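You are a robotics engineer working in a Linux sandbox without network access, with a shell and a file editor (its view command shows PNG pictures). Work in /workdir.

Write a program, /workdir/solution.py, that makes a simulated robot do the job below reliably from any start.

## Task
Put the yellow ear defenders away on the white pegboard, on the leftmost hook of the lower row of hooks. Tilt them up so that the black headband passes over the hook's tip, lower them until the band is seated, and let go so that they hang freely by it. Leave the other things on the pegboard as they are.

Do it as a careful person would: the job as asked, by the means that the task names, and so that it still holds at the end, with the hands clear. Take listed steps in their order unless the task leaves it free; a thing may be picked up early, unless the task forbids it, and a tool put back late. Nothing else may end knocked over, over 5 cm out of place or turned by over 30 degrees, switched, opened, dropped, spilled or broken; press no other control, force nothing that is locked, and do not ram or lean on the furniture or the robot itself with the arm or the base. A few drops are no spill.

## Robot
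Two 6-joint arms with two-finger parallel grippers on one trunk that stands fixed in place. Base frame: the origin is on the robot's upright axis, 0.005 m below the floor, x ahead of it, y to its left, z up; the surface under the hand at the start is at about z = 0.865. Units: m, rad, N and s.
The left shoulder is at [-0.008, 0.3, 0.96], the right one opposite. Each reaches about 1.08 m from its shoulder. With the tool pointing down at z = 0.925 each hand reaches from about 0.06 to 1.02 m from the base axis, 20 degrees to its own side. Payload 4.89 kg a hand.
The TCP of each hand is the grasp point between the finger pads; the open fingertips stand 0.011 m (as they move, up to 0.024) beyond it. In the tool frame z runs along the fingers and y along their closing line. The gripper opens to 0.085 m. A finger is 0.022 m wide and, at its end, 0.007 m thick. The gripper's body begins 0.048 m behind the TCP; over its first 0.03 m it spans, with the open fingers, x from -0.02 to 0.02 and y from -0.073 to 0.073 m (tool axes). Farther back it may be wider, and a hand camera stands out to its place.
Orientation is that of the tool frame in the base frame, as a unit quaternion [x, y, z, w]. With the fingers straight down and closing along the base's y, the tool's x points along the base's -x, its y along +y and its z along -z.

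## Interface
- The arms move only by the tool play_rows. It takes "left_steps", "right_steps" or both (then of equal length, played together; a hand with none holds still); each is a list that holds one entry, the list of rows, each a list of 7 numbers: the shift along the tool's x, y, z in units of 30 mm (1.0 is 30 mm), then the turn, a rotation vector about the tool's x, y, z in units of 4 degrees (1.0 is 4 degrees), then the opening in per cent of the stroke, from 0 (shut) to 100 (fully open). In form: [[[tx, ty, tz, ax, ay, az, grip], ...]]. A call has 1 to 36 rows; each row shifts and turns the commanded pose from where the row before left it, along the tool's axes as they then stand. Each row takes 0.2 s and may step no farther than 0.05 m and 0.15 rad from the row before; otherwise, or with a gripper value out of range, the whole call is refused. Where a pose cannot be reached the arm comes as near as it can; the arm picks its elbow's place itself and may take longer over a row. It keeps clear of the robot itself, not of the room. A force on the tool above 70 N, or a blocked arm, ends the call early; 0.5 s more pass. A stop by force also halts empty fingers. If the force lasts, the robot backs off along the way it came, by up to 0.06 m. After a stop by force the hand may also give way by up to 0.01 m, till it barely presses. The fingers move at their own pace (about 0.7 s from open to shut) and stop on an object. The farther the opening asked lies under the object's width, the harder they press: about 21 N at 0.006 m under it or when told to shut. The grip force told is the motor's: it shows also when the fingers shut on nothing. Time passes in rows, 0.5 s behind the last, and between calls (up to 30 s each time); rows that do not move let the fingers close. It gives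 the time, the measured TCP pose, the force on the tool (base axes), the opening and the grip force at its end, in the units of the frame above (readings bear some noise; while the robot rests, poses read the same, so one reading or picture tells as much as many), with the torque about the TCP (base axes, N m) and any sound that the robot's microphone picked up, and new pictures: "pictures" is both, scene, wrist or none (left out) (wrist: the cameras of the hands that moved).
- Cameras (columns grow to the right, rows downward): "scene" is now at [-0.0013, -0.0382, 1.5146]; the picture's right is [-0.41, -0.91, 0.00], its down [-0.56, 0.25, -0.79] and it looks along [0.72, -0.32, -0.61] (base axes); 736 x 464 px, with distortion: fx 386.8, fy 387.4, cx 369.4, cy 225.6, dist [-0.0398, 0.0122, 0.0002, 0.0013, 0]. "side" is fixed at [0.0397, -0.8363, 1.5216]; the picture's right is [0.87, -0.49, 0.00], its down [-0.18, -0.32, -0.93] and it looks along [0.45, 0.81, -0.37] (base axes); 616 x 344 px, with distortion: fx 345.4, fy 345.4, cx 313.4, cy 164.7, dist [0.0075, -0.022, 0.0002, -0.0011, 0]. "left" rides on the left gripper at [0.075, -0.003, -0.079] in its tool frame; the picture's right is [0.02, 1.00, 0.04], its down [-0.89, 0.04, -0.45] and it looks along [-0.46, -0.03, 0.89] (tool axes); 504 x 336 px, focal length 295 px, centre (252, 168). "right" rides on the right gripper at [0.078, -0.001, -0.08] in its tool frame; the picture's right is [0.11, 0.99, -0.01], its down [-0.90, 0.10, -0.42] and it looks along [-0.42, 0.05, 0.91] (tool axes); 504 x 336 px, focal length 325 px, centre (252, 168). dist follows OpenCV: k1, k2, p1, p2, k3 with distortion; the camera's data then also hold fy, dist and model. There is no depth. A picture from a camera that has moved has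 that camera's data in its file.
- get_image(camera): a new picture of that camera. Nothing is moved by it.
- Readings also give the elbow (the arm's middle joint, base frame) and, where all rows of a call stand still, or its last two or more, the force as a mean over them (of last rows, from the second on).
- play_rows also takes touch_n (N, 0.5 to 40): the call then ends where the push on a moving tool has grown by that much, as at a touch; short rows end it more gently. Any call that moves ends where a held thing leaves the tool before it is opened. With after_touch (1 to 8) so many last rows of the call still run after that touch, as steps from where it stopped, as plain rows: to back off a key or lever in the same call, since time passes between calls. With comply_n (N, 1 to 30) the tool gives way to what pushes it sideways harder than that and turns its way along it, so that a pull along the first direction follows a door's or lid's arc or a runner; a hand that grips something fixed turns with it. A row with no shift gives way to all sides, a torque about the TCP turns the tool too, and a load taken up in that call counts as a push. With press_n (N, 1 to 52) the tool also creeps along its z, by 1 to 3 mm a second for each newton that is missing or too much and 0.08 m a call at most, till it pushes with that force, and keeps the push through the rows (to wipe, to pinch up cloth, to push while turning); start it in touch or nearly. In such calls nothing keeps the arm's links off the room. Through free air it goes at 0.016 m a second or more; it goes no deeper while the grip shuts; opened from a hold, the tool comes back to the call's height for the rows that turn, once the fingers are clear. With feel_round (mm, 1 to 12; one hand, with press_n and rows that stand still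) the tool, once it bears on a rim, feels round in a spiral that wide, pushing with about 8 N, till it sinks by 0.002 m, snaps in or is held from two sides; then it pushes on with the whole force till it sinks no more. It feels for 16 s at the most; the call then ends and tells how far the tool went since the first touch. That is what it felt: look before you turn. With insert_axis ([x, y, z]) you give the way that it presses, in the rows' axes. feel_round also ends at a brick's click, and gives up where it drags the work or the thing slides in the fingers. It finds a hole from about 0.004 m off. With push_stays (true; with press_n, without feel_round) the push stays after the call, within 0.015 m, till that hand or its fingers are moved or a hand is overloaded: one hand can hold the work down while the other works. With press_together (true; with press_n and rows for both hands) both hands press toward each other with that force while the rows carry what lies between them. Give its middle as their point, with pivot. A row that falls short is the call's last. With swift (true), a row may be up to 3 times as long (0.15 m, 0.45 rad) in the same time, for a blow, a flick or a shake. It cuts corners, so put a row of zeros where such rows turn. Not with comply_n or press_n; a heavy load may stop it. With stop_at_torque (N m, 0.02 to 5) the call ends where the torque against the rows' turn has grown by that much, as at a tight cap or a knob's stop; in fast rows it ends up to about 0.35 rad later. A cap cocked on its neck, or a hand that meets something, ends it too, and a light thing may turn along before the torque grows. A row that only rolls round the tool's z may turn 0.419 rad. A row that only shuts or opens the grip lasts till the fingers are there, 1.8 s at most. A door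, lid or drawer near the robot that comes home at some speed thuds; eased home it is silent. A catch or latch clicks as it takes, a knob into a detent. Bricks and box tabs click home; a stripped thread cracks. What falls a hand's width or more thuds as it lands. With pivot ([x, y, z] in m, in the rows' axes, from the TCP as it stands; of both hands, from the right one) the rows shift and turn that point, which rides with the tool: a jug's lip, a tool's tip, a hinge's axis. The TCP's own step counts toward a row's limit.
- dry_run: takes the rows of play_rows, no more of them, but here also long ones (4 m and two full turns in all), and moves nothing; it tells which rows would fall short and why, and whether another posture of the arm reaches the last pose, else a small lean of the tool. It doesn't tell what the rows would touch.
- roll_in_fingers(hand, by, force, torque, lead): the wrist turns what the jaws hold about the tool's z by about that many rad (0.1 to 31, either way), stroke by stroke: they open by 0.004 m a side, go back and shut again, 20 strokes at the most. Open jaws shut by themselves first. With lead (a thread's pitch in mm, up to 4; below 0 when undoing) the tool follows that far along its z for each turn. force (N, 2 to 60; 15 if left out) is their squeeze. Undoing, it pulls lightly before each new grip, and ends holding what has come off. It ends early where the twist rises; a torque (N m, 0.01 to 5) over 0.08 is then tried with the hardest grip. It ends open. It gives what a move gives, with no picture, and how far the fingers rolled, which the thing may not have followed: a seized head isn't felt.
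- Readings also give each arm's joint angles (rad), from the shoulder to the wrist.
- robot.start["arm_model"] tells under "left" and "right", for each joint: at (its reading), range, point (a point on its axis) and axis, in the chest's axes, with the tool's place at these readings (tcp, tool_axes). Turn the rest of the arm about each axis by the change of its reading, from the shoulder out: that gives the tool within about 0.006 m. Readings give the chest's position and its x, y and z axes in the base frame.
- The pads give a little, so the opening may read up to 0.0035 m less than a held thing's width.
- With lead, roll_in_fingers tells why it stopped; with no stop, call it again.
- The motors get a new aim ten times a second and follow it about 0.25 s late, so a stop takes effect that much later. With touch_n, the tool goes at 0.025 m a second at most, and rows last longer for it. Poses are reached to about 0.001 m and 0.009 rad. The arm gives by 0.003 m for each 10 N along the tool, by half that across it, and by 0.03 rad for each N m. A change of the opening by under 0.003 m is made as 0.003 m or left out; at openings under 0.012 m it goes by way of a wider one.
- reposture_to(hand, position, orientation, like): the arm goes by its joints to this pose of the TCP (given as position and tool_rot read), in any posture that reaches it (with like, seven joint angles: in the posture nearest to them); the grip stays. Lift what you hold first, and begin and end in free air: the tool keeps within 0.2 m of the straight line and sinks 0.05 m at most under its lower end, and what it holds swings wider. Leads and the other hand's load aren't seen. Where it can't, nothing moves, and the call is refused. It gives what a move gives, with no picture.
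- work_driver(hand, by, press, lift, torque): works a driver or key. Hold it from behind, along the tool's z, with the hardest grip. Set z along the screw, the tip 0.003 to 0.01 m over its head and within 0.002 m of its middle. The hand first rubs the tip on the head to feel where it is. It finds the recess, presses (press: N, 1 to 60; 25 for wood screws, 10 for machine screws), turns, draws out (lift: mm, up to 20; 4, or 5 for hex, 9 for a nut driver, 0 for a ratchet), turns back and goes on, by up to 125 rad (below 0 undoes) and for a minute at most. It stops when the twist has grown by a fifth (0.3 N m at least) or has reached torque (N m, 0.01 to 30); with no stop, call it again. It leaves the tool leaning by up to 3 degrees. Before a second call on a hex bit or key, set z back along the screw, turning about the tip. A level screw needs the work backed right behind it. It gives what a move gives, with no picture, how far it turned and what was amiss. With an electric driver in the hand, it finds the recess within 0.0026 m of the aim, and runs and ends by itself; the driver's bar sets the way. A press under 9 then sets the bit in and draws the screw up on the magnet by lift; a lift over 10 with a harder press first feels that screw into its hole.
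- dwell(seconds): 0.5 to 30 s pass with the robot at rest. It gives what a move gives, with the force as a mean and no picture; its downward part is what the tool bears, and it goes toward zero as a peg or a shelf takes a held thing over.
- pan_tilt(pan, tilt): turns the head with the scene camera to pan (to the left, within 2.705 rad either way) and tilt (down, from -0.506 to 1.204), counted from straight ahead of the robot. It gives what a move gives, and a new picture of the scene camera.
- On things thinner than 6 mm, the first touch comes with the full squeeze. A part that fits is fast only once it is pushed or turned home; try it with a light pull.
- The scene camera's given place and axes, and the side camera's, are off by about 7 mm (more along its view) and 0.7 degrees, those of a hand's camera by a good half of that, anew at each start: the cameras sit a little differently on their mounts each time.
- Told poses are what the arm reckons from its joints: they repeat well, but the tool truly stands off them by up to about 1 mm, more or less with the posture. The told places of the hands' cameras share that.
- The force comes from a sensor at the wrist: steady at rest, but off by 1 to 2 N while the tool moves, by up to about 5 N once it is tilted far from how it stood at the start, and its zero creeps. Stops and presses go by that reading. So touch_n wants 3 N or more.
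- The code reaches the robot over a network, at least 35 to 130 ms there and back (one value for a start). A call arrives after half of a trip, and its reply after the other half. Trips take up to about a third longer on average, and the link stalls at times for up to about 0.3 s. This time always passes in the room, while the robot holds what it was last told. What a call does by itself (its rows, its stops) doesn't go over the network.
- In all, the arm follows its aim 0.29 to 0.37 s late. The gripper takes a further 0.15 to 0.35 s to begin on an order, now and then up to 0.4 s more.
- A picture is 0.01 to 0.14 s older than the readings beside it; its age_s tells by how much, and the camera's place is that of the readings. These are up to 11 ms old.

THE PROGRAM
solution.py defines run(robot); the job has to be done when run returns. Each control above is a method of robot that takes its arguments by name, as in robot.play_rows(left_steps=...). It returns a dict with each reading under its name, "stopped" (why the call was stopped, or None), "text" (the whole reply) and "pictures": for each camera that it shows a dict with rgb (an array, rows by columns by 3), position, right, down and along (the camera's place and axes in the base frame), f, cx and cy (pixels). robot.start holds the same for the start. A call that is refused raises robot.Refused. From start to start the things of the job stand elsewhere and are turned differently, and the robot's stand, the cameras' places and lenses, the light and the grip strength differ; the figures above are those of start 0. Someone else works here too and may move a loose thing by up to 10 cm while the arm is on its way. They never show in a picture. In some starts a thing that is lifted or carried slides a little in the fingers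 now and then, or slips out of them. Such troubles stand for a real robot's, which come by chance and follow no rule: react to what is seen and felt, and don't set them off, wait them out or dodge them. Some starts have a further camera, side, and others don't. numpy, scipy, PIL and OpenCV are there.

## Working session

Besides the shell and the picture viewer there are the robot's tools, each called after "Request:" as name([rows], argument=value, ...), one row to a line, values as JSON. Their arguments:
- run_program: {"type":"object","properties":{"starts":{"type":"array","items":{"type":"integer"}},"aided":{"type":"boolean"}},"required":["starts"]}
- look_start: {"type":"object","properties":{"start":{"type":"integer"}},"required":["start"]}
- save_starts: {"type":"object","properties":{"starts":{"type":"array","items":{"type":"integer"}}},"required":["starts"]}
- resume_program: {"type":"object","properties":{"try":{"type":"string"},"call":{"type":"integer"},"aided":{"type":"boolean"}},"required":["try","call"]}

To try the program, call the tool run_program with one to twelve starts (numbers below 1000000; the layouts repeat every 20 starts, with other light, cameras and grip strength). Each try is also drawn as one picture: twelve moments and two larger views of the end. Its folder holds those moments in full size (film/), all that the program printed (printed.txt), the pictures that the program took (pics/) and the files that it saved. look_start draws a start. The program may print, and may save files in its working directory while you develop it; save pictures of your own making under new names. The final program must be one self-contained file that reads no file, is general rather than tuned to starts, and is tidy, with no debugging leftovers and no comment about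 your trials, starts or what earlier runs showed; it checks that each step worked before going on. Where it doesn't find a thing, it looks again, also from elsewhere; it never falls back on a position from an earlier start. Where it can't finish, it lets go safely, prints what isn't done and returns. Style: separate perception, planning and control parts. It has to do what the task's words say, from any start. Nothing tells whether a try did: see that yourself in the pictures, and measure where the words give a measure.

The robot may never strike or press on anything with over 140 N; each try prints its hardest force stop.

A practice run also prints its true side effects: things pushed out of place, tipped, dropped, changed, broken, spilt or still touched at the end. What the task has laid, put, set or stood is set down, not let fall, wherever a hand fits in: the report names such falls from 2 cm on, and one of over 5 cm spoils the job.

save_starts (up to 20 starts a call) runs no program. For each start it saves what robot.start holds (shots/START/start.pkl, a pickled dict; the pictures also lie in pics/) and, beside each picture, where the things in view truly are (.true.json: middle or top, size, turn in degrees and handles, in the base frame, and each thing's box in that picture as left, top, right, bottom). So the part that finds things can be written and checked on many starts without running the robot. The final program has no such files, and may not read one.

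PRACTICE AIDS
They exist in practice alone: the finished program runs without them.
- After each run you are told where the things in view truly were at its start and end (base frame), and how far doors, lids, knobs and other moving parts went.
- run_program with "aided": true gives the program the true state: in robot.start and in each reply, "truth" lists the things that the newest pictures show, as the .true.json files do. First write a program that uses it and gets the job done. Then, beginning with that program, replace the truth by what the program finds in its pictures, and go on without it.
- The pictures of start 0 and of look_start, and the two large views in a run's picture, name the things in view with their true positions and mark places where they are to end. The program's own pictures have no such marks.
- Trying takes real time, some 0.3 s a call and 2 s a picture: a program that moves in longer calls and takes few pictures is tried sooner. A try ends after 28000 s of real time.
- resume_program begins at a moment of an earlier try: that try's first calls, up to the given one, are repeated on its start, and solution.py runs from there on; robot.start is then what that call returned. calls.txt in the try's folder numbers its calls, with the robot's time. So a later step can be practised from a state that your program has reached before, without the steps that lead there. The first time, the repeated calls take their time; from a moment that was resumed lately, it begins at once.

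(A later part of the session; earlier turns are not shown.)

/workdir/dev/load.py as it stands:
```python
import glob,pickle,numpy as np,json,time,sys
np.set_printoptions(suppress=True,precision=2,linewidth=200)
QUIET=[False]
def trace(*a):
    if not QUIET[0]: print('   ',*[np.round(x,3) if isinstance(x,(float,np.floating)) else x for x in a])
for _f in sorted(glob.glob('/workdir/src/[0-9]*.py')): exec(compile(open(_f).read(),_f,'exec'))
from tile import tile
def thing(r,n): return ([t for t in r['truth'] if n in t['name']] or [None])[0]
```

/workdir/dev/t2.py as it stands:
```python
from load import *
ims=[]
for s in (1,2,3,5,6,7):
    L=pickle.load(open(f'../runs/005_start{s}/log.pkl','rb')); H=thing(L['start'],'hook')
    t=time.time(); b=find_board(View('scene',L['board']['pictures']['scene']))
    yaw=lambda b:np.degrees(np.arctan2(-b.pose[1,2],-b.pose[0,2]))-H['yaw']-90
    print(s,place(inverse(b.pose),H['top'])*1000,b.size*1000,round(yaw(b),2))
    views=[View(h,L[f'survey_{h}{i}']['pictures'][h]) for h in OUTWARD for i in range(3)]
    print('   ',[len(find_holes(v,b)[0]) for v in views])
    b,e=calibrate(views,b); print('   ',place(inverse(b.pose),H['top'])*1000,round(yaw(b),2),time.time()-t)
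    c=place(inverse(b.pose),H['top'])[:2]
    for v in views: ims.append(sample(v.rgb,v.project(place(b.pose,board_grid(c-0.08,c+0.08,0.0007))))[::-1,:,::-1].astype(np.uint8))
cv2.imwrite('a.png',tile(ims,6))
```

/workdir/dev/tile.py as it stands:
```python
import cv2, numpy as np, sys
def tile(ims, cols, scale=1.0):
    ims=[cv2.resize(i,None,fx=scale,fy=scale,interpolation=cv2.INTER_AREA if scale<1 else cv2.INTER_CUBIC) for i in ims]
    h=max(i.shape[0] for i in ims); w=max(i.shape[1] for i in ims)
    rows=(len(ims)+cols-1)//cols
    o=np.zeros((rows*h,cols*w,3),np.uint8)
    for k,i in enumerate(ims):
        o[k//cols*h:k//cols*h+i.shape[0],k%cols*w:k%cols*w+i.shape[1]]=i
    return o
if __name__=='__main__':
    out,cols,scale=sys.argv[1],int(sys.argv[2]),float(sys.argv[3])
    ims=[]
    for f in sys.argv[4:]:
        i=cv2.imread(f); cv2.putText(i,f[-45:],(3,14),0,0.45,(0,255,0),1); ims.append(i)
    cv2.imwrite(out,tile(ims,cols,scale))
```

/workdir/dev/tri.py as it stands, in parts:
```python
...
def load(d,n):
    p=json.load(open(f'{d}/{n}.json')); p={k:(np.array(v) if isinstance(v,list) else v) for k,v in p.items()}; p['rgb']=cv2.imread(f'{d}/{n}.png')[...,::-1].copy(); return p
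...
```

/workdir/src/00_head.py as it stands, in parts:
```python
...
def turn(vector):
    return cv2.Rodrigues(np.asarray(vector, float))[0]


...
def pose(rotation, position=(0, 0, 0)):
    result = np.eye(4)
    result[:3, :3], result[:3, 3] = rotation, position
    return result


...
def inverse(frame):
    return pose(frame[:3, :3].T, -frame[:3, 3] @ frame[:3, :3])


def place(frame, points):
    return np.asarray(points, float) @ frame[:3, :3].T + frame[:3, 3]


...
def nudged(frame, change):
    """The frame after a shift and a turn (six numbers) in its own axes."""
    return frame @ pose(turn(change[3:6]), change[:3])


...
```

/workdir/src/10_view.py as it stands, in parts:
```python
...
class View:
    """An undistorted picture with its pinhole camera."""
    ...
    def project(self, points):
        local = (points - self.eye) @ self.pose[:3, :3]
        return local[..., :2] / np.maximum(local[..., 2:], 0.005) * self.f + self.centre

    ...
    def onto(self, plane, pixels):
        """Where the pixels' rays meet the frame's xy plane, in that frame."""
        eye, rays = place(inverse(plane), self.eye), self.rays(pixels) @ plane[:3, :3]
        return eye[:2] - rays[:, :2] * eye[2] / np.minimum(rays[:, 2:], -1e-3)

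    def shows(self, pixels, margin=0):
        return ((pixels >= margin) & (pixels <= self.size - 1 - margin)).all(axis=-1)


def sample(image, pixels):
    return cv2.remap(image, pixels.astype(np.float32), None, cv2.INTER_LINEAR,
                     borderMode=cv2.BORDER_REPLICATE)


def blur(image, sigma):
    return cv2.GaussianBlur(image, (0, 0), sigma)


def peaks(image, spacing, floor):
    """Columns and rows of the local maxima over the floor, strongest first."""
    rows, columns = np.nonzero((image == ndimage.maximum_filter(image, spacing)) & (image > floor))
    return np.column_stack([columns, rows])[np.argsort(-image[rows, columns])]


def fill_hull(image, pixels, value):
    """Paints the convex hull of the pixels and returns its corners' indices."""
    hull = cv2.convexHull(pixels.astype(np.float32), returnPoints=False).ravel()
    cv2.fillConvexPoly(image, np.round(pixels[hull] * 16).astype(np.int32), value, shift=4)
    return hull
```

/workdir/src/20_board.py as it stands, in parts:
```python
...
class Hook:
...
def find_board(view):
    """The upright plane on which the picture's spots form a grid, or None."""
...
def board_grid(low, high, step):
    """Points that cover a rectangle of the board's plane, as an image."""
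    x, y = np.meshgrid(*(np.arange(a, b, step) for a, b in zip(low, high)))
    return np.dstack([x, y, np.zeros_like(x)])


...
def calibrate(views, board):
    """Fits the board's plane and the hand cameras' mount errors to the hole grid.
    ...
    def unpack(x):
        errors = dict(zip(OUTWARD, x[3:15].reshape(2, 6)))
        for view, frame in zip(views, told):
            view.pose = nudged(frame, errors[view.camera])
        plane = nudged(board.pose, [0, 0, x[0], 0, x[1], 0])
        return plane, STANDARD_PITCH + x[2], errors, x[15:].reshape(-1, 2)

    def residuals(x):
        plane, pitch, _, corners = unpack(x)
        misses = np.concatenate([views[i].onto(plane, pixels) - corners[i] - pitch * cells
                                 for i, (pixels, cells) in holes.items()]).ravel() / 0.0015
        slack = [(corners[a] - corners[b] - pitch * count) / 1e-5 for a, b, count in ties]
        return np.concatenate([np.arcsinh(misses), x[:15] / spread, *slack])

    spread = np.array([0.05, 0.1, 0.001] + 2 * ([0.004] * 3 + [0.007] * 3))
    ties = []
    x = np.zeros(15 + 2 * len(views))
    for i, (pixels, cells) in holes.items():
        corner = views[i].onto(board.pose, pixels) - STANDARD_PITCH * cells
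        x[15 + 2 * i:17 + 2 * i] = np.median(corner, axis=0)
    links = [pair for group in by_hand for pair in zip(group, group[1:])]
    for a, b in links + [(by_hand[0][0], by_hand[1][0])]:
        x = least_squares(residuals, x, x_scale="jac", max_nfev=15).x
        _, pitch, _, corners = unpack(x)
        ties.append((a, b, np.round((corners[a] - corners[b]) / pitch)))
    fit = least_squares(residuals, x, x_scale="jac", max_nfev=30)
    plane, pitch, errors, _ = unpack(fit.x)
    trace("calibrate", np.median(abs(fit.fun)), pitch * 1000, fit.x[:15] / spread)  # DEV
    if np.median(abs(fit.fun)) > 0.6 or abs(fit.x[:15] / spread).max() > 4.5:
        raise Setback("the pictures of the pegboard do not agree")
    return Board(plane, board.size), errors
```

View /workdir/dev/a.png

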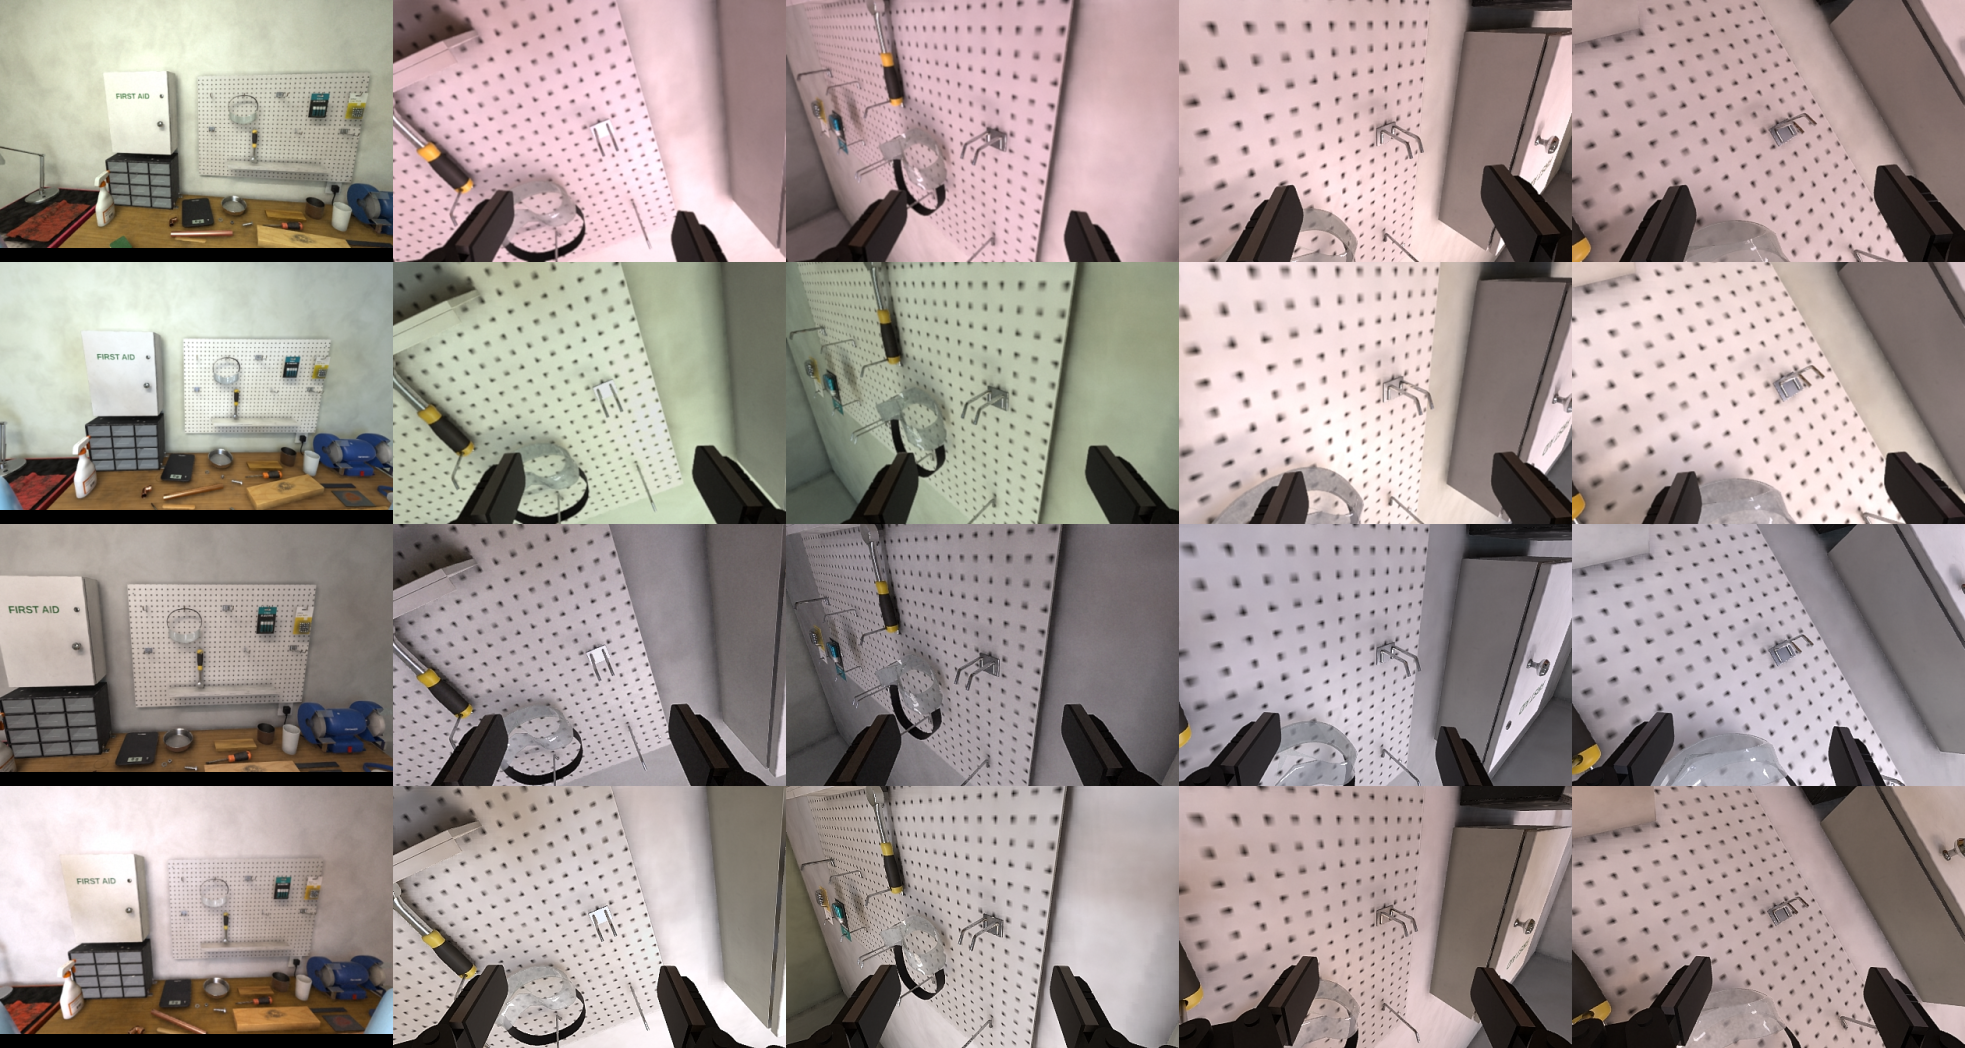

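```bash
cd /workdir/dev; python3 - <<'E'
f='../src/20_board.py'; s=open(f).read()
s=s.replace("""        misses = np.concatenate([views[i].onto(plane, pixels) - corners[i] - pitch * cells
                                 for i, (pixels, cells) in holes.items()]).ravel() / 0.0015
""","""        misses = np.concatenate([(views[i].onto(plane, pixels) - corners[i]) / pitch - cells
                                 for i, (pixels, cells) in holes.items()]).ravel() / 0.06
""")
s=s.replace("""        ties.append((a, b, np.round((corners[a] - corners[b]) / pitch)))
""","""        ties.append((a, b, np.round((corners[a] - corners[b]) / pitch)))
        worst = max(locals().get("worst", 0), abs((corners[a] - corners[b]) / pitch - ties[-1][2]).max())  # DEV
""").replace('trace("calibrate", ','trace("calibrate", worst, ')
open(f,'w').write(s)
E
python3 t2.py
```

```text
1 [ 61.77 292.69  24.66] [896.19 617.54] 0.0
    [278, 244, 279, 259, 153, 155]
    calibrate 0.201 0.234 25.696 [-0.18  0.08  0.3  -0.33 -0.06 -1.46 -0.56 -0.55 -0.39 -1.58 -0.62  0.49  0.22  1.2   1.76]
    [ 61.5  292.69  34.14] 0.47 0.6883242130279541
2 [ 72.32 297.86  25.59] [893.14 590.6 ] -0.5
    [281, 267, 293, 240, 159, 147]
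    calibrate 0.072 0.188 25.579 [-0.12  0.11  0.18 -0.85  0.32 -2.03 -0.31 -0.58 -0.05 -1.83  0.47 -0.26 -0.46 -0.18  1.18]
    [ 71.98 297.86  32.54] 0.11 0.6356103420257568
3 [ 93.05 301.82  40.56] [895.34 621.64] 1.0
    [269, 225, 247, 253, 161, 144]
    calibrate 0.113 0.255 25.683 [ 0.1  -0.11  0.28  0.21 -0.52  1.11 -0.65  1.24 -1.28  0.02 -1.02 -0.72 -0.42 -0.17 -0.53]
    [ 93.44 301.82  34.63] 0.37 0.6908879280090332
5 [ 72.73 272.98  41.85] [897.01 612.22] -0.5
    [264, 225, 257, 268, 171, 161]
    calibrate 0.098 0.17 25.215 [ 0.16 -0.01 -0.19  1.56 -0.35  1.03  0.86 -0.23 -0.09  0.    0.57 -1.01  0.41 -1.07 -1.06]
    [ 72.76 272.98  33.9 ] -0.56 0.6608965396881104
6 [ 97.14 275.07  34.89] [893.58 617.93] 0.5
    [239, 239, 259, 273, 179, 178]
    calibrate 0.118 0.169 25.623 [-0.01 -0.17  0.22  0.97  0.13 -0.49  0.12 -0.61 -0.64 -0.44  0.92 -0.13 -0.06  0.7   0.02]
    [ 97.73 275.07  33.9 ] -0.48 0.6472995281219482
7 [ 84.61 276.97  30.07] [898.01 616.23] 0.5
    [233, 233, 241, 266, 166, 150]
    calibrate 0.095 0.146 25.328 [-0.09 -0.1  -0.07 -1.05  0.16  2.97 -0.66 -0.23 -0.23  1.05 -0.52  0.53 -0.63  0.12  1.15]
    [ 84.96 276.97  33.82] -0.08 0.5952637195587158
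```

```bash
cd /workdir/dev; cat > t3.py <<'E'
from load import *
src=open('../src/20_board.py').read()
src=src.replace("x[15:].reshape(-1, 2)","x[15:27].reshape(-1, 2)").replace("x = np.zeros(15 + 2 * len(views))","x = np.zeros(33); F=[(v.f,v.centre) for v in views]")
src=src.replace("        plane = nudged(board.pose","        for v,(f,c) in zip(views,F): k=27+3*(v.camera=='right'); v.f=f*(1+x[k]); v.centre=c+x[k+1:k+3]\n        plane = nudged(board.pose")
src=src.replace("x[:15] / spread, *slack","x[:15] / spread, x[27:]/np.array([.02,CS,CS]*2),*slack").replace("fit.x[:15] / spread)  # DEV","fit.x[:15] / spread, fit.x[27:]*([100,1,1]*2))")
exec(src)
for CS in (0.01,5):
  for s in (1,2,3,5,6,7):
    L=pickle.load(open(f'../runs/005_start{s}/log.pkl','rb')); H=thing(L['start'],'hook')
    b=find_board(View('scene',L['board']['pictures']['scene']))
    views=[View(h,L[f'survey_{h}{i}']['pictures'][h]) for h in OUTWARD for i in range(3)]
    b,e=calibrate(views,b); print('   ',place(inverse(b.pose),H['top'])[2:]*1000)
E
python3 t3.py
```

```text
    calibrate 0.204 0.232 25.719 [-0.18  0.08  0.32 -0.34 -0.07 -1.62 -0.57 -0.54 -0.38 -1.62 -0.59  0.57  0.27  1.26  1.77] [ 0.09  0.   -0.   -0.2  -0.    0.  ]
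    [34.12]
    calibrate 0.073 0.187 25.626 [-0.12  0.11  0.23 -0.88  0.33 -2.03 -0.31 -0.54 -0.05 -1.85  0.53 -0.19 -0.38 -0.16  1.18] [-0.18  0.   -0.   -0.28 -0.    0.  ]
    [32.49]
    calibrate 0.113 0.253 25.691 [ 0.1  -0.11  0.29  0.21 -0.49  1.29 -0.62  1.24 -1.3   0.04 -1.   -0.74 -0.41 -0.21 -0.55] [-0.24 -0.    0.   -0.01 -0.   -0.  ]
    [34.62]
    calibrate 0.098 0.169 25.211 [ 0.16 -0.   -0.19  1.57 -0.4   0.53  0.79 -0.24 -0.04 -0.08  0.57 -0.92  0.42 -0.95 -1.01] [ 0.56 -0.   -0.   -0.09 -0.    0.  ]
    [33.92]
    calibrate 0.119 0.169 25.633 [-0.01 -0.17  0.23  0.97  0.13 -0.5   0.12 -0.6  -0.64 -0.44  0.93 -0.12 -0.05  0.7   0.02] [-0.03 -0.   -0.   -0.05 -0.    0.  ]
    [33.89]
    calibrate 0.096 0.144 25.364 [-0.09 -0.1  -0.04 -1.07  0.13  2.68 -0.7  -0.19 -0.2   0.98 -0.47  0.66 -0.54  0.22  1.19] [ 0.19 -0.    0.   -0.32 -0.   -0.  ]
    [33.79]
    calibrate 0.203 0.224 25.556 [-0.18  0.09  0.16 -0.29 -0.07 -1.11 -0.52 -0.37 -0.37 -1.69 -0.46  0.89 -0.44  1.17  1.79] [ 0.13  0.53 -0.05  0.08 -0.41  2.05]
    [34.13]
    calibrate 0.073 0.184 25.521 [-0.12  0.11  0.12 -0.82  0.28 -1.72 -0.18 -0.42 -0.03 -1.91  0.55  0.06 -0.76 -0.37  1.2 ] [-0.14  0.44 -0.4  -0.13 -0.76  1.07]
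    [32.47]
    calibrate 0.108 0.238 25.944 [ 0.09 -0.12  0.54  0.13 -0.56  0.59 -0.57  0.72 -1.3  -0.04 -1.23 -0.98  0.8  -0.69 -0.48] [-0.36 -1.32 -0.32 -0.58 -1.41 -3.49]
    [34.68]
    calibrate 0.106 0.168 25.227 [ 0.16 -0.   -0.17  1.54 -0.46  0.51  0.9  -0.35 -0.02 -0.09  0.58 -0.97  0.35 -1.01 -1.01] [ 0.55 -0.33 -0.41 -0.08 -0.17  0.2 ]
    [33.93]
    calibrate 0.128 0.168 25.64 [-0.01 -0.17  0.24  0.95  0.09 -0.49  0.21 -0.72 -0.63 -0.52  0.92 -0.1  -0.11  0.42  0.04] [-0.05 -0.27 -0.31 -0.05 -0.79  0.1 ]
    [33.9]
    calibrate 0.092 0.141 25.443 [-0.09 -0.1   0.04 -1.12  0.1   2.44 -0.72 -0.47 -0.2   0.96 -0.52  0.55 -0.3   0.    1.21] [ 0.18 -0.72 -0.08 -0.43 -0.57 -0.68]
    [33.82]
```

View /workdir/dev/a.png

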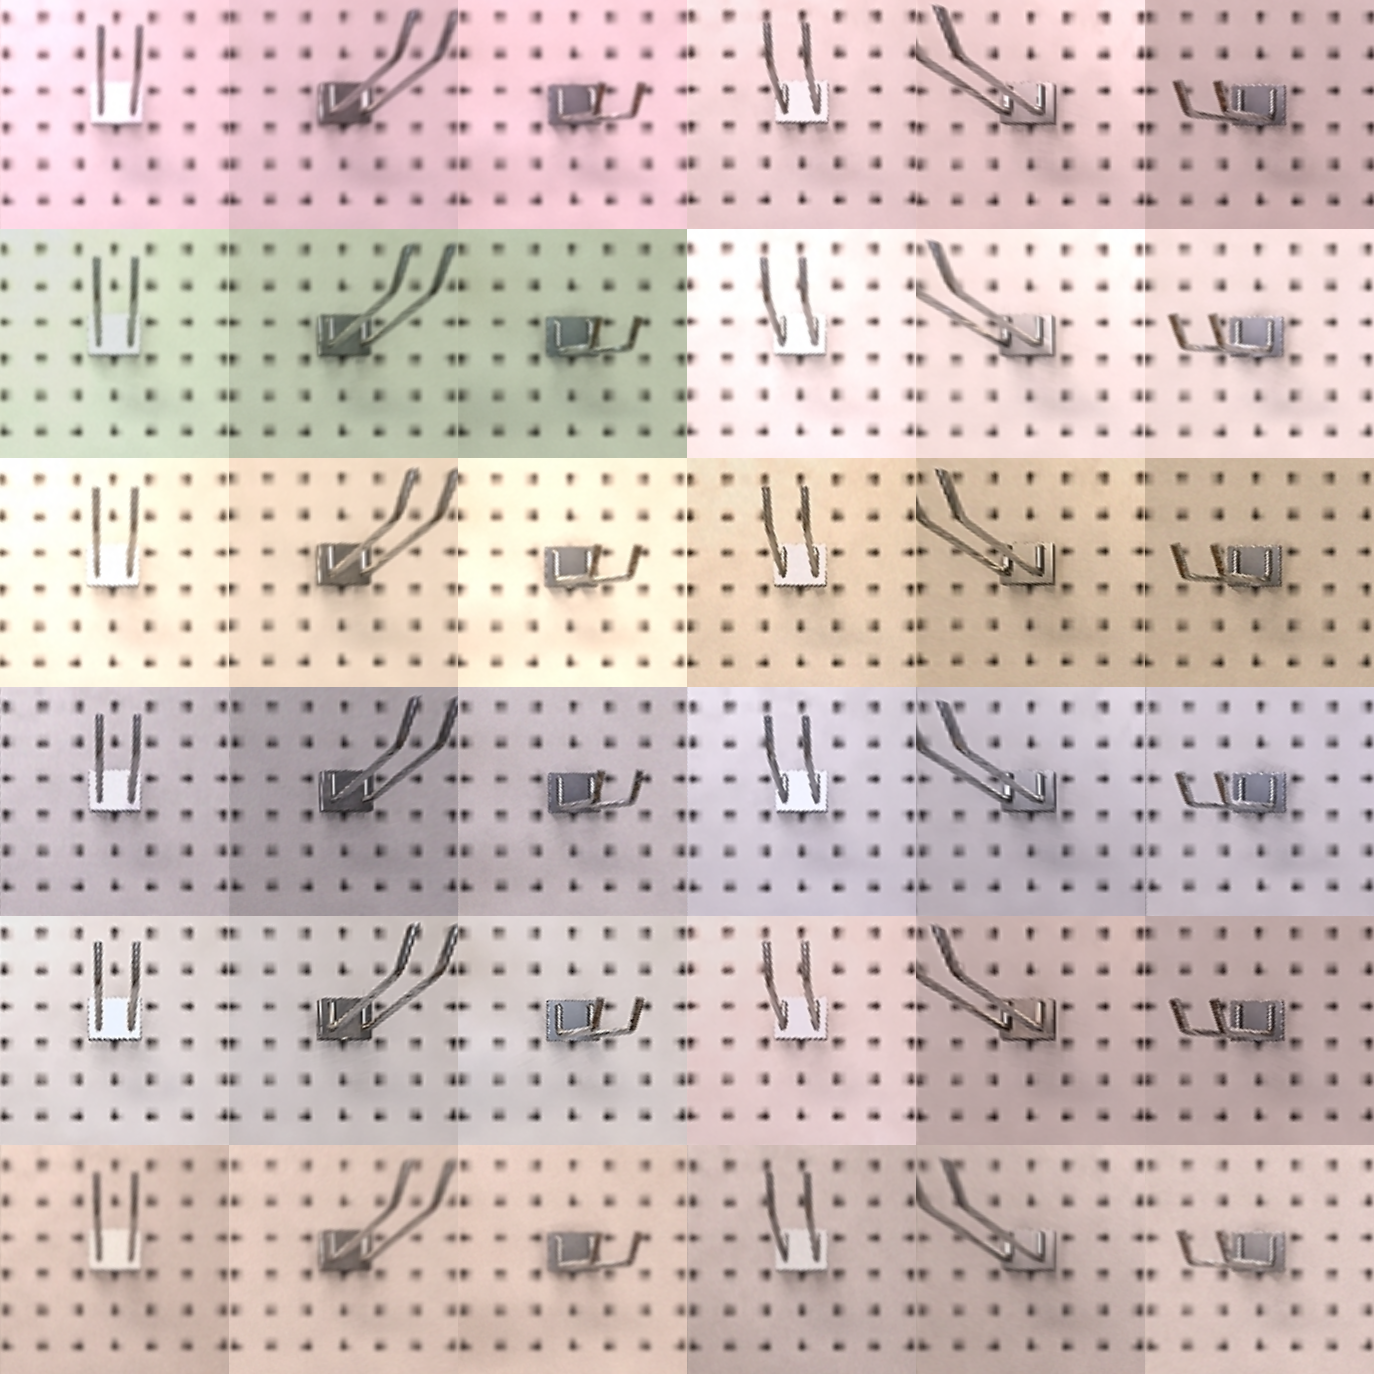

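```bash
cd /workdir/src; cat > 25_hook.py <<'E'
def wire_evidence(views):
    """A function that tells what share of the views has a thin dark line at 3D points."""
    kernel = cv2.getStructuringElement(cv2.MORPH_ELLIPSE, (11, 11))
    lines = [np.tanh(cv2.morphologyEx(blur(view.shade, 0.8), cv2.MORPH_BLACKHAT, kernel) / 0.2)
             for view in views]

    def evidence(points):
        total, count = 0, 0
        for view, line in zip(views, lines):
            pixels = view.project(points)
            seen = view.shows(pixels) & (sample(view.hidden, pixels) == 0)
            total, count = total + seen * sample(line, pixels), count + seen
        return total / np.maximum(count, 4)

    return evidence


def find_hook(views, board):
    """The leftmost hook of the lowest row on the board's left half, or None."""
    evidence = wire_evidence(views)
    outward = np.array([0, 0.06, 1])
    roots = board_grid([-0.02, -0.02], board.size * [0.5, 1], 0.0015)
    score = np.mean([evidence(place(board.pose, roots + out * outward))
                     for out in np.arange(0.012, 0.046, 0.004)], axis=0)
    prongs = np.array([roots[row, column] for column, row in peaks(score, 9, 0.55)])
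    trace("prongs", [(*(roots[r, c, :2] * 1000).round().tolist(), round(float(score[r, c]), 2)) for c, r in peaks(score, 9, 0.3)[:7]])  # DEV
    globals()["SCORE"] = score  # DEV
    if not len(prongs):
        return None
    lower_row = prongs[prongs[:, 1] < prongs[:, 1].min() + 0.04]
    leftmost = lower_row[lower_row[:, 0].argmin()]
    prongs = prongs[(abs(prongs - leftmost) < [0.045, 0.005, 1]).all(axis=1)]

    def end_of_wire(starts, direction, reach):
        run = np.arange(0, reach, 0.001)
        points = starts[:, None] + run[:, None] * direction
        gain = np.cumsum(evidence(place(board.pose, points)).mean(axis=0) - 0.55)
        return gain.max(), run[gain.argmax()] * direction

    bend = end_of_wire(prongs, outward, 0.2)[1] - 0.002 * outward
    tip = max((end_of_wire(prongs + bend, turn(-X * angle) @ Z, 0.04)
               for angle in np.arange(30, 95, 5) * DEG), key=lambda found: found[0])[1]
    trace("hook", len(prongs), bend * 1000, tip * 1000)  # DEV
    if bend[2] < 0.035:
        return None
    return Hook(board.pose @ pose(np.eye(3), prongs.mean(axis=0) + Y * bend[1] / 2), bend[2], tip[1])


E
cat > 30_defenders.py <<'E'
# --------------------------------------------------------------------------
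# Perception: the ear defenders
# --------------------------------------------------------------------------
# Their frame lies at the centre of the band's arc, with y toward its crown
# and x from cup to cup. Sizes are nominal: a common scale is fitted.

BLACK, YELLOW = 1, 2
BAND_RADIUS, BAND_HALF_WIDTH, BAND_HALF_THICKNESS = 0.053, 0.0165, 0.0036
CUP_DROP, CUP_HALF_WIDTH = 0.084, 0.041
MIDDLE = np.array([0, -0.04, 0])
RESTING_TILT = -10 * DEG


def defender_parts():
    """Colour and corners of convex parts: two cushions and shells, then the band."""
    oval = np.linspace(0, 2 * np.pi, 32, endpoint=False)
    rings = {BLACK: [(13.2, 38.2, 34.1), (15.8, 46.9, 39.6), (19.1, 49.4, 41.2), (27.7, 49, 40)],
             YELLOW: [(27.7, 49, 40), (31.9, 49.8, 40.7), (48.9, 44.1, 36.8),
                      (54.6, 38.5, 30.4), (61.7, 22.2, 17.1), (62.8, 5, 5)]}
    parts = [(colour, np.array([(side * x, long * np.cos(a), wide * np.sin(a))
                                for x, long, wide in rings[colour] for a in oval]) / 1000
              - CUP_DROP * Y) for side in (-1, 1) for colour in rings]
    angles = np.array([*range(10, 110, 10), 106, 111, 114])
    angles = np.concatenate([-angles[::-1], [0], angles])
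    taper = np.interp(abs(angles), [95, 106, 114], [1, 0.92, 0.45])
    profile = [(sy * y, sz * z) for y, z in ((1, 0.75), (0.45, 1)) for sy in (-1, 1) for sz in (-1, 1)]
    cuts = [np.array([(0, BAND_RADIUS + y * BAND_HALF_THICKNESS, z * BAND_HALF_WIDTH * width)
                      for y, z in profile]) @ turn(Z * angle * DEG)
            for angle, width in zip(angles, taper)]
    return parts + [(BLACK, np.vstack(pair)) for pair in zip(cuts, cuts[1:])]


PARTS = defender_parts()
SURFACE = np.vstack([corners for _, corners in PARTS])


@dataclass
class Sighting:
    pose: np.ndarray
    scale: float = 1.0
    quality: float = 0.0  # share of the outline that the pictures confirm

    @property
    def middle(self):
        return place(self.pose, MIDDLE * self.scale)

    @property
    def surface(self):
        return place(self.pose, SURFACE * self.scale)


def gripper_parts(opening):
    """Corners of convex parts that enclose the fingers and the palm, in the tool frame."""
    tip, gap = 0.024 - 0.013 * (opening / 0.085) ** 2, opening / 2
    cuts = [(tip, 0.012, gap, gap + 0.009), (tip - 0.036, 0.013, gap, gap + 0.022),
            (tip - 0.045, 0.02, gap - 0.003, gap + 0.03), (-0.06, 0.02, 0, 0.073),
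            (-0.14, 0.04, 0, 0.05)]
    return [np.array([(sign * half, side * y, z) for z, half, *span in pair
                      for y in span for sign in (-1, 1)])
            for pair in zip(cuts, cuts[1:]) for side in (-1, 1)]


def hide_gripper(view, tool, opening):
    for corners in gripper_parts(opening):
        points = place(tool, corners)
        if ((points - view.eye) @ view.pose[:3, 2]).min() > 0.02:
            fill_hull(view.hidden, view.project(points), 255)


def render(view, sighting):
    """The picture of colour labels, and each part's colour and rim in 3D and in pixels."""
    eye = place(inverse(sighting.pose), view.eye) / sighting.scale
    cups = sorted(PARTS[:4], key=lambda part: -abs(part[1][:, 0] - eye[0]).min())
    labels, rims = np.zeros_like(view.hidden), []
    for colour, corners in cups + PARTS[4:] if eye[1] > -0.03 else PARTS[4:] + cups:
        pixels = view.project(place(sighting.pose, corners * sighting.scale))
        hull = fill_hull(labels, pixels, colour)
        rims.append((colour, corners[hull], pixels[hull]))
    return labels, rims


def outline(view, sighting):
    """Model points on the visible outline, their pixels, normals and colours on both sides."""
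    labels, rims = render(view, sighting)
    ends = [np.column_stack([corners, pixels]) for _, corners, pixels in rims]
    starts = np.vstack(ends)
    edges = np.vstack([np.roll(rim, -1, axis=0) for rim in ends]) - starts
    colours = np.concatenate([np.full(len(corners), colour) for colour, corners, _ in rims])
    lengths = np.linalg.norm(edges[:, 3:], axis=1)
    counts = np.where(lengths > 1.5, np.minimum(lengths // 10 + 1, 8), 0).astype(int)
    which = np.repeat(np.arange(len(edges)), counts)
    along = (np.arange(len(which)) - (np.cumsum(counts) - counts)[which] + 0.5) / counts[which]
    points, pixels = np.split(starts[which] + along[:, None] * edges[which], [3], axis=1)
    normals = edges[which, :2:-1] * [1, -1] / lengths[which, None]

    def beside(image, distance):
        column, row = np.clip(np.round(pixels + distance * normals), 0, view.size - 1).astype(int).T
        return image[row, column]

    inside, outside = beside(labels, -1.5), beside(labels, 2)
    visible = ((inside == colours[which]) & (outside != inside) & view.shows(pixels, 4)
               & (beside(view.hidden, -3) == 0) & (beside(view.hidden, 3) == 0))
    return [values[visible] for values in (points, pixels, normals, inside, outside)]


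def match_outline(view, sighting, reach):
    """Searches across the outline, up to reach (m), for edges of the right colours."""
    points, pixels, normals, inside, outside = outline(view, sighting)
    if not len(points):
        return None
    zoom = view.f / np.linalg.norm(place(sighting.pose, points) - view.eye, axis=1)
    span = np.maximum(reach * zoom, 2.5)[:, None]
    offsets = np.arange(-np.ceil(span.max()) - 1, np.ceil(span.max()) + 1.1, 0.5)
    across = pixels[:, None] + offsets[:, None] * normals[:, None]
    darkness, yellowness = sample(view.darkness, across), sample(view.yellowness, across)
    profile = np.where((inside == BLACK)[:, None], darkness,
                       np.where((outside == BLACK)[:, None], -darkness, yellowness))
    offsets = offsets[2:-2]
    fall = (profile[:, :-4] - profile[:, 4:]) * (abs(offsets) <= span)
    best = (fall * np.exp(-0.5 * (offsets / span) ** 2)).argmax(axis=1)
    strength = np.clip((fall[np.arange(len(best)), best] - 0.1) / 0.3, 0, 1)
    noise = np.maximum(1.0, 0.0005 * zoom)
    return points, pixels + offsets[best, None] * normals, normals / noise[:, None], strength


def refine(views, guess, reaches=(12, 9, 6, 4, 3, 2), free_scale=False):
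    """Pulls the model's outline onto the pictures' edges; reaches are in mm."""
    def changed(x):
        return Sighting(nudged(guess.pose, x), guess.scale + x[6])

    def misses(sighting):
        return np.concatenate([
            ((view.project(place(sighting.pose, points * sighting.scale)) - edge) * normals).sum(axis=1)
            for view, (points, edge, normals, _) in matches])

    def residuals(x):
        miss = misses(changed(x)) / softness
        robust = np.sign(miss) * np.sqrt(np.log1p(miss ** 2)) * strength
        return np.concatenate([robust, x / spread])

    spread = np.array([0.01] * 3 + [0.15] * 3 + [0.02 if free_scale else 1e-6])
    for reach in reaches:
        matches = [(view, match_outline(view, guess, reach / 1000)) for view in views]
        matches = [(view, match) for view, match in matches if match]
        if sum(len(match[0]) for _, match in matches) < 30:
            return Sighting(guess.pose, guess.scale)
        strength, softness = np.concatenate([match[3] for _, match in matches]), reach / 2
        guess = changed(least_squares(residuals, np.zeros(7), x_scale=spread, max_nfev=8).x)
    guess.quality = float(np.mean((abs(misses(guess)) < 1.5) * strength))
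    return guess


E
cd ../dev; cat >> load.py <<'E'
def tool(r,h): return pose(Rotation.from_quat(r[h+'_tool_rot']).as_matrix(),r[h+'_position'])
def mk(r,cam=None,err={}):
    cam=cam or list(r['pictures'])[0]
    v=View(cam,r['pictures'][cam],err.get(cam,np.zeros(6)))
    for h in OUTWARD: hide_gripper(v,tool(r,h),r[h+'_width'])
    return v
def overlay(v,s,text=''):
    im=np.ascontiguousarray(np.clip(v.rgb[...,::-1],0,255).astype(np.uint8))
    im[cv2.morphologyEx(v.hidden,cv2.MORPH_GRADIENT,np.ones((2,2)))>0]=(0,0,255)
    if s is not None:
        _,px,_,ins,_=outline(v,s)
        for p,c in zip(px,ins): cv2.circle(im,tuple(np.round(p).astype(int)),1,(0,255,0) if c==1 else (255,0,0),-1)
    cv2.putText(im,text,(4,18),0,0.6,(0,255,255),2); return im
def err(s,E):
    return np.r_[place(s.pose,[0,0.0535*s.scale,0])-E['handles'][0]]*1000
E
cat > t2.py <<'E'
from load import *
ims=[];sc=[]
for s in (1,2,3,5,6,7):
    L=pickle.load(open(f'../runs/005_start{s}/log.pkl','rb')); H=thing(L['start'],'hook')
    t=time.time(); b=find_board(mk(L['board']))
    views=[mk(L[f'survey_{h}{i}']) for h in OUTWARD for i in range(3)]
    b,e=calibrate(views,b); hk=find_hook(views,b); print(s,place(inverse(hk.pose),H['top'])*1000,time.time()-t)
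    sc.append(cv2.cvtColor((SCORE[::-1]*255).clip(0,255).astype(np.uint8),cv2.COLOR_GRAY2BGR))
    E=thing(L['hover0'],'ear'); R=turn(Z*E['yaw']*DEG)@turn(X*RESTING_TILT); g=Sighting(pose(R,E['handles'][0]-0.0535*R[:,1]))
    h=list(L['hover0']['pictures'])[0]
    V=[mk(L[k],err=e) for k in ('hover0','pre0')]
    for fs in (False,True):
        f=refine(V,g,free_scale=fs); print('  lying',err(f,E),round(f.scale,3),round(f.quality,2))
    f=refine(V,g); ims.append(overlay(V[1],f))
    G=inverse(tool(L['at'],h))@f.pose
    for k in ('shut','lift','up','front','in','down'):
        if k not in L: continue
        E=thing(L[k],'ear'); V=[mk(L[k],err=e)]; g=Sighting(tool(L[k],h)@G)
        f=refine(V,g); txt=f'  {k} {err(f,E)} {f.quality:.2f}'
        if k+'_o' in L:
            V.append(mk(L[k+'_o'],err=e)); f=refine(V[1:],g); txt+=f' other {err(f,E)} {f.quality:.2f}'; f=refine(V,g); txt+=f' both {err(f,E)} {f.quality:.2f}'
        print(txt)
        if k in ('lift','in'): ims+=[overlay(v,f) for v in V]
    while len(ims)%4: ims.append(ims[-1]*0)
cv2.imwrite('a.png',tile(ims,4,0.75)); cv2.imwrite('b.png',tile(sc,6,0.8))
E
python3 t2.py
```

```text
    calibrate 0.201 0.234 25.696 [-0.18  0.08  0.3  -0.33 -0.06 -1.46 -0.56 -0.55 -0.39 -1.58 -0.62  0.49  0.22  1.2   1.76]
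    prongs [(63.0, 495.0, 0.91), (73.0, 288.0, 0.85), (52.0, 288.0, 0.83), (162.0, 421.0, 0.68), (322.0, 291.0, 0.67), (307.0, 195.0, 0.66), (162.0, 444.0, 0.65)]
    hook 1 [ 0.    2.28 38.  ] [0.   0.5  0.87]
1 [-245.5    97.05   34.14] 0.9487669467926025Traceback (most recent call last):
  File "/workdir/dev/t2.py", line 8, in <module>
    sc.append(cv2.cvtColor((SCORE[::-1]*255).clip(0,255).astype(np.uint8),cv2.COLOR_GRAY2BGR))
                            ^^^^^
NameError: name 'SCORE' is not defined
```

```bash
cd /workdir/dev; python3 - <<'E'
f='../src/25_hook.py'; s=open(f).read()
s=s.replace("""    prongs = np.array([roots[row, column] for column, row in peaks(score, 9, 0.55)])
""","""    ring = cv2.circle(np.zeros((11, 11), np.uint8), (5, 5), 5, 1)
    score -= cv2.dilate(score, ring)
    prongs = np.array([roots[row, column] for column, row in peaks(score, 9, 0.25)])
""").replace("peaks(score, 9, 0.3)","peaks(score, 9, 0.05)")
open(f,'w').write(s)
E
sed -i 's/SCORE\[/sys.modules["load"].SCORE[/; s/::-1\]\*255/::-1]*500/' t2.py; python3 t2.py | grep -v calibrate
```

```text
    prongs [(73.0, 288.0, 0.29), (40.0, 126.0, 0.29), (88.0, 103.0, 0.28), (111.0, 103.0, 0.27), (64.0, 103.0, 0.27), (52.0, 288.0, 0.26), (42.0, 103.0, 0.25)]
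    hook 1 [ 0.   -0.12 -2.  ] [0.   6.55 4.59]Traceback (most recent call last):
  File "/workdir/dev/t2.py", line 7, in <module>
    b,e=calibrate(views,b); hk=find_hook(views,b); print(s,place(inverse(hk.pose),H['top'])*1000,time.time()-t)
                                                                         ^^^^^^^
AttributeError: 'NoneType' object has no attribute 'pose'
```

```bash
cd /workdir/dev; python3 - <<'E'
f='../src/25_hook.py'; s=open(f).read()
s=s.replace("evidence(place(board.pose, roots + out * outward))\n","evidence(place(board.pose, roots + out * outward)) ** 4\n")
s=s.replace("np.arange(0.012, 0.046, 0.004)","np.arange(0.02, 0.046, 0.004)")
open(f,'w').write(s)
E
python3 t2.py | grep -v calibrate
```

```text
    prongs [(61.0, 496.0, 0.43), (73.0, 288.0, 0.37), (52.0, 288.0, 0.35), (319.0, 289.0, 0.28), (19.0, 124.0, 0.15), (88.0, 124.0, 0.14), (42.0, 126.0, 0.13)]
    hook 2 [ 0.    3.42 57.  ] [ 0. 20.  0.]
1 [-1.    3.48 34.14] 0.8168609142303467
  lying [-1.92  1.68  4.52] 1.0 0.86
  lying [-1.73 -0.64  0.73] 1.016 0.89
  shut [-2.6   0.65  2.48] 0.88
  lift [-2.27  1.38  2.61] 0.88
  up [ 0.3   2.24 -1.86] 0.73
  front [-0.87  3.54 -1.7 ] 0.78 other [-2.06  1.54 -0.58] 0.99 both [-1.66  1.79  0.05] 0.88
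  in [-0.4   3.85 -2.22] 0.78 other [-1.51  1.54 -0.21] 0.97 both [-1.6   2.08  0.23] 0.85
  down [-0.28  3.45 -2.05] 0.80 other [-1.57  0.6  -0.44] 0.95 both [-1.59  1.85  0.21] 0.84
    prongs [(72.0, 498.0, 0.54), (82.0, 291.0, 0.39), (61.0, 291.0, 0.34), (328.0, 292.0, 0.33), (250.0, 496.0, 0.29), (120.0, 129.0, 0.15), (141.0, 129.0, 0.11)]
    hook 2 [ 0.    3.54 59.  ] [ 0. 20.  0.]
2 [ 0.48  5.59 32.54] 0.7232933044433594
  lying [1.56 0.71 3.41] 1.0 0.86
  lying [0.93 0.53 2.25] 1.006 0.86
  shut [1.47 0.67 3.02] 0.95
  lift [ 8.19  6.81 18.21] 0.36
    prongs [(93.0, 504.0, 0.49), (103.0, 295.0, 0.42), (349.0, 295.0, 0.3), (82.0, 295.0, 0.3), (220.0, 493.0, 0.11), (192.0, 453.0, 0.1), (333.0, 229.0, 0.1)]
    hook 2 [ 0.    3.36 56.  ] [ 0. 20.  0.]
3 [ 0.94  5.14 34.63] 0.7900097370147705
  lying [-0.17  2.55  4.54] 1.0 0.87
  lying [-0.19  1.26  2.67] 1.01 0.87
  shut [0.16 1.78 3.05] 0.88
  lift [1.08 2.69 1.95] 0.88
  up [-2.6   2.2  -3.05] 0.93
  front [-2.38  2.3  -3.28] 0.84 other [-1.69 -1.96 -3.47] 0.98 both [-1.38 -1.87 -2.59] 0.84
  in [-1.   -4.56 -2.42] 0.73 other [-2.   -3.08 -2.71] 0.92 both [-1.13 -2.91 -1.67] 0.81
  down [-2.38  1.94 -2.71] 0.86 other [-1.09 -2.23 -2.99] 0.92 both [-1.21 -2.94 -2.32] 0.80
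    prongs [(73.0, 471.0, 0.59), (84.0, 268.0, 0.57), (63.0, 268.0, 0.36), (327.0, 270.0, 0.34), (250.0, 469.0, 0.18), (99.0, 85.0, 0.15), (120.0, 85.0, 0.14)]
    hook 2 [ 0.    3.18 53.  ] [ 0.   19.7   3.47]
5 [-0.24  3.39 33.9 ] 0.791081428527832
  lying [ 0.25  0.19 -0.45] 1.0 0.89
  lying [ 1.01 -0.07 -1.74] 1.006 0.89
  shut [ 0.54  1.18 -3.  ] 0.86
  lift [ 0.5   1.73 -2.94] 0.90
  up [3.45 2.44 1.43] 0.92
  front [3.77 1.28 1.01] 0.88 other [1.96 1.91 0.25] 0.96 both [2.32 1.94 0.54] 0.90
  in [3.01 1.59 1.55] 0.90 other [0.36 1.15 0.28] 0.91 both [1.95 2.07 1.09] 0.91
  down [3.35 1.38 1.11] 0.90 other [0.28 1.09 0.07] 0.93 both [1.98 1.77 0.72] 0.90
    prongs [(97.0, 477.0, 0.59), (109.0, 271.0, 0.56), (88.0, 271.0, 0.33), (355.0, 271.0, 0.27), (277.0, 477.0, 0.26), (55.0, 87.0, 0.2), (123.0, 85.0, 0.19)]
    hook 2 [ 0.   3.3 55. ] [ 0.   19.92  1.74]
6 [-0.77  2.42 33.9 ] 0.7345049381256104
  lying [1.49 0.54 2.17] 1.0 0.86
  lying [ 0.79 -0.17  0.57] 1.008 0.87
  shut [ 0.77 -0.28  0.87] 0.84
  lift [ 1.1  -0.26  2.39] 0.71
  up [-1.63  0.72  0.27] 0.91
  front [-0.72  0.83 -0.1 ] 0.89 other [-1.68 -2.98  0.13] 0.99 both [-0.33 -0.68  0.38] 0.88
  in [-1.99  0.71  0.53] 0.85 other [-2.46 -2.8   0.31] 0.97 both [-1.45 -0.97  1.  ] 0.88
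  down [-1.43  0.99  0.32] 0.87 other [-1.2  -1.67 -0.03] 0.92 both [-0.98 -0.12  0.61] 0.90
    prongs [(85.0, 475.0, 0.51), (96.0, 271.0, 0.48), (75.0, 271.0, 0.37), (111.0, 111.0, 0.12), (249.0, 267.0, 0.11), (133.0, 111.0, 0.11), (324.0, 208.0, 0.11)]
    hook 2 [ 0.    3.18 53.  ] [ 0.   19.7   3.47]
7 [-0.04  4.38 33.82] 0.7433621883392334
  lying [ 0.9   0.94 -5.87] 1.0 0.74
  lying [ 0.65  3.07 -8.26] 1.015 0.76
  shut [ 0.19  1.07 -1.03] 0.88
  lift [-0.43  1.12 -0.64] 0.87
  up [0.93 0.62 0.26] 0.88
  front [ 0.56  0.25 -0.07] 0.88 other [ 0.56  0.21 -0.43] 0.96 both [ 0.61  0.38 -0.27] 0.93
  in [0.66 0.15 0.85] 0.85 other [-1.   -0.22  0.16] 0.94 both [0.38 0.56 0.64] 0.90
  down [0.78 0.23 0.43] 0.85 other [-0.24  0.29  0.09] 0.94 both [0.5  0.78 0.25] 0.91
```

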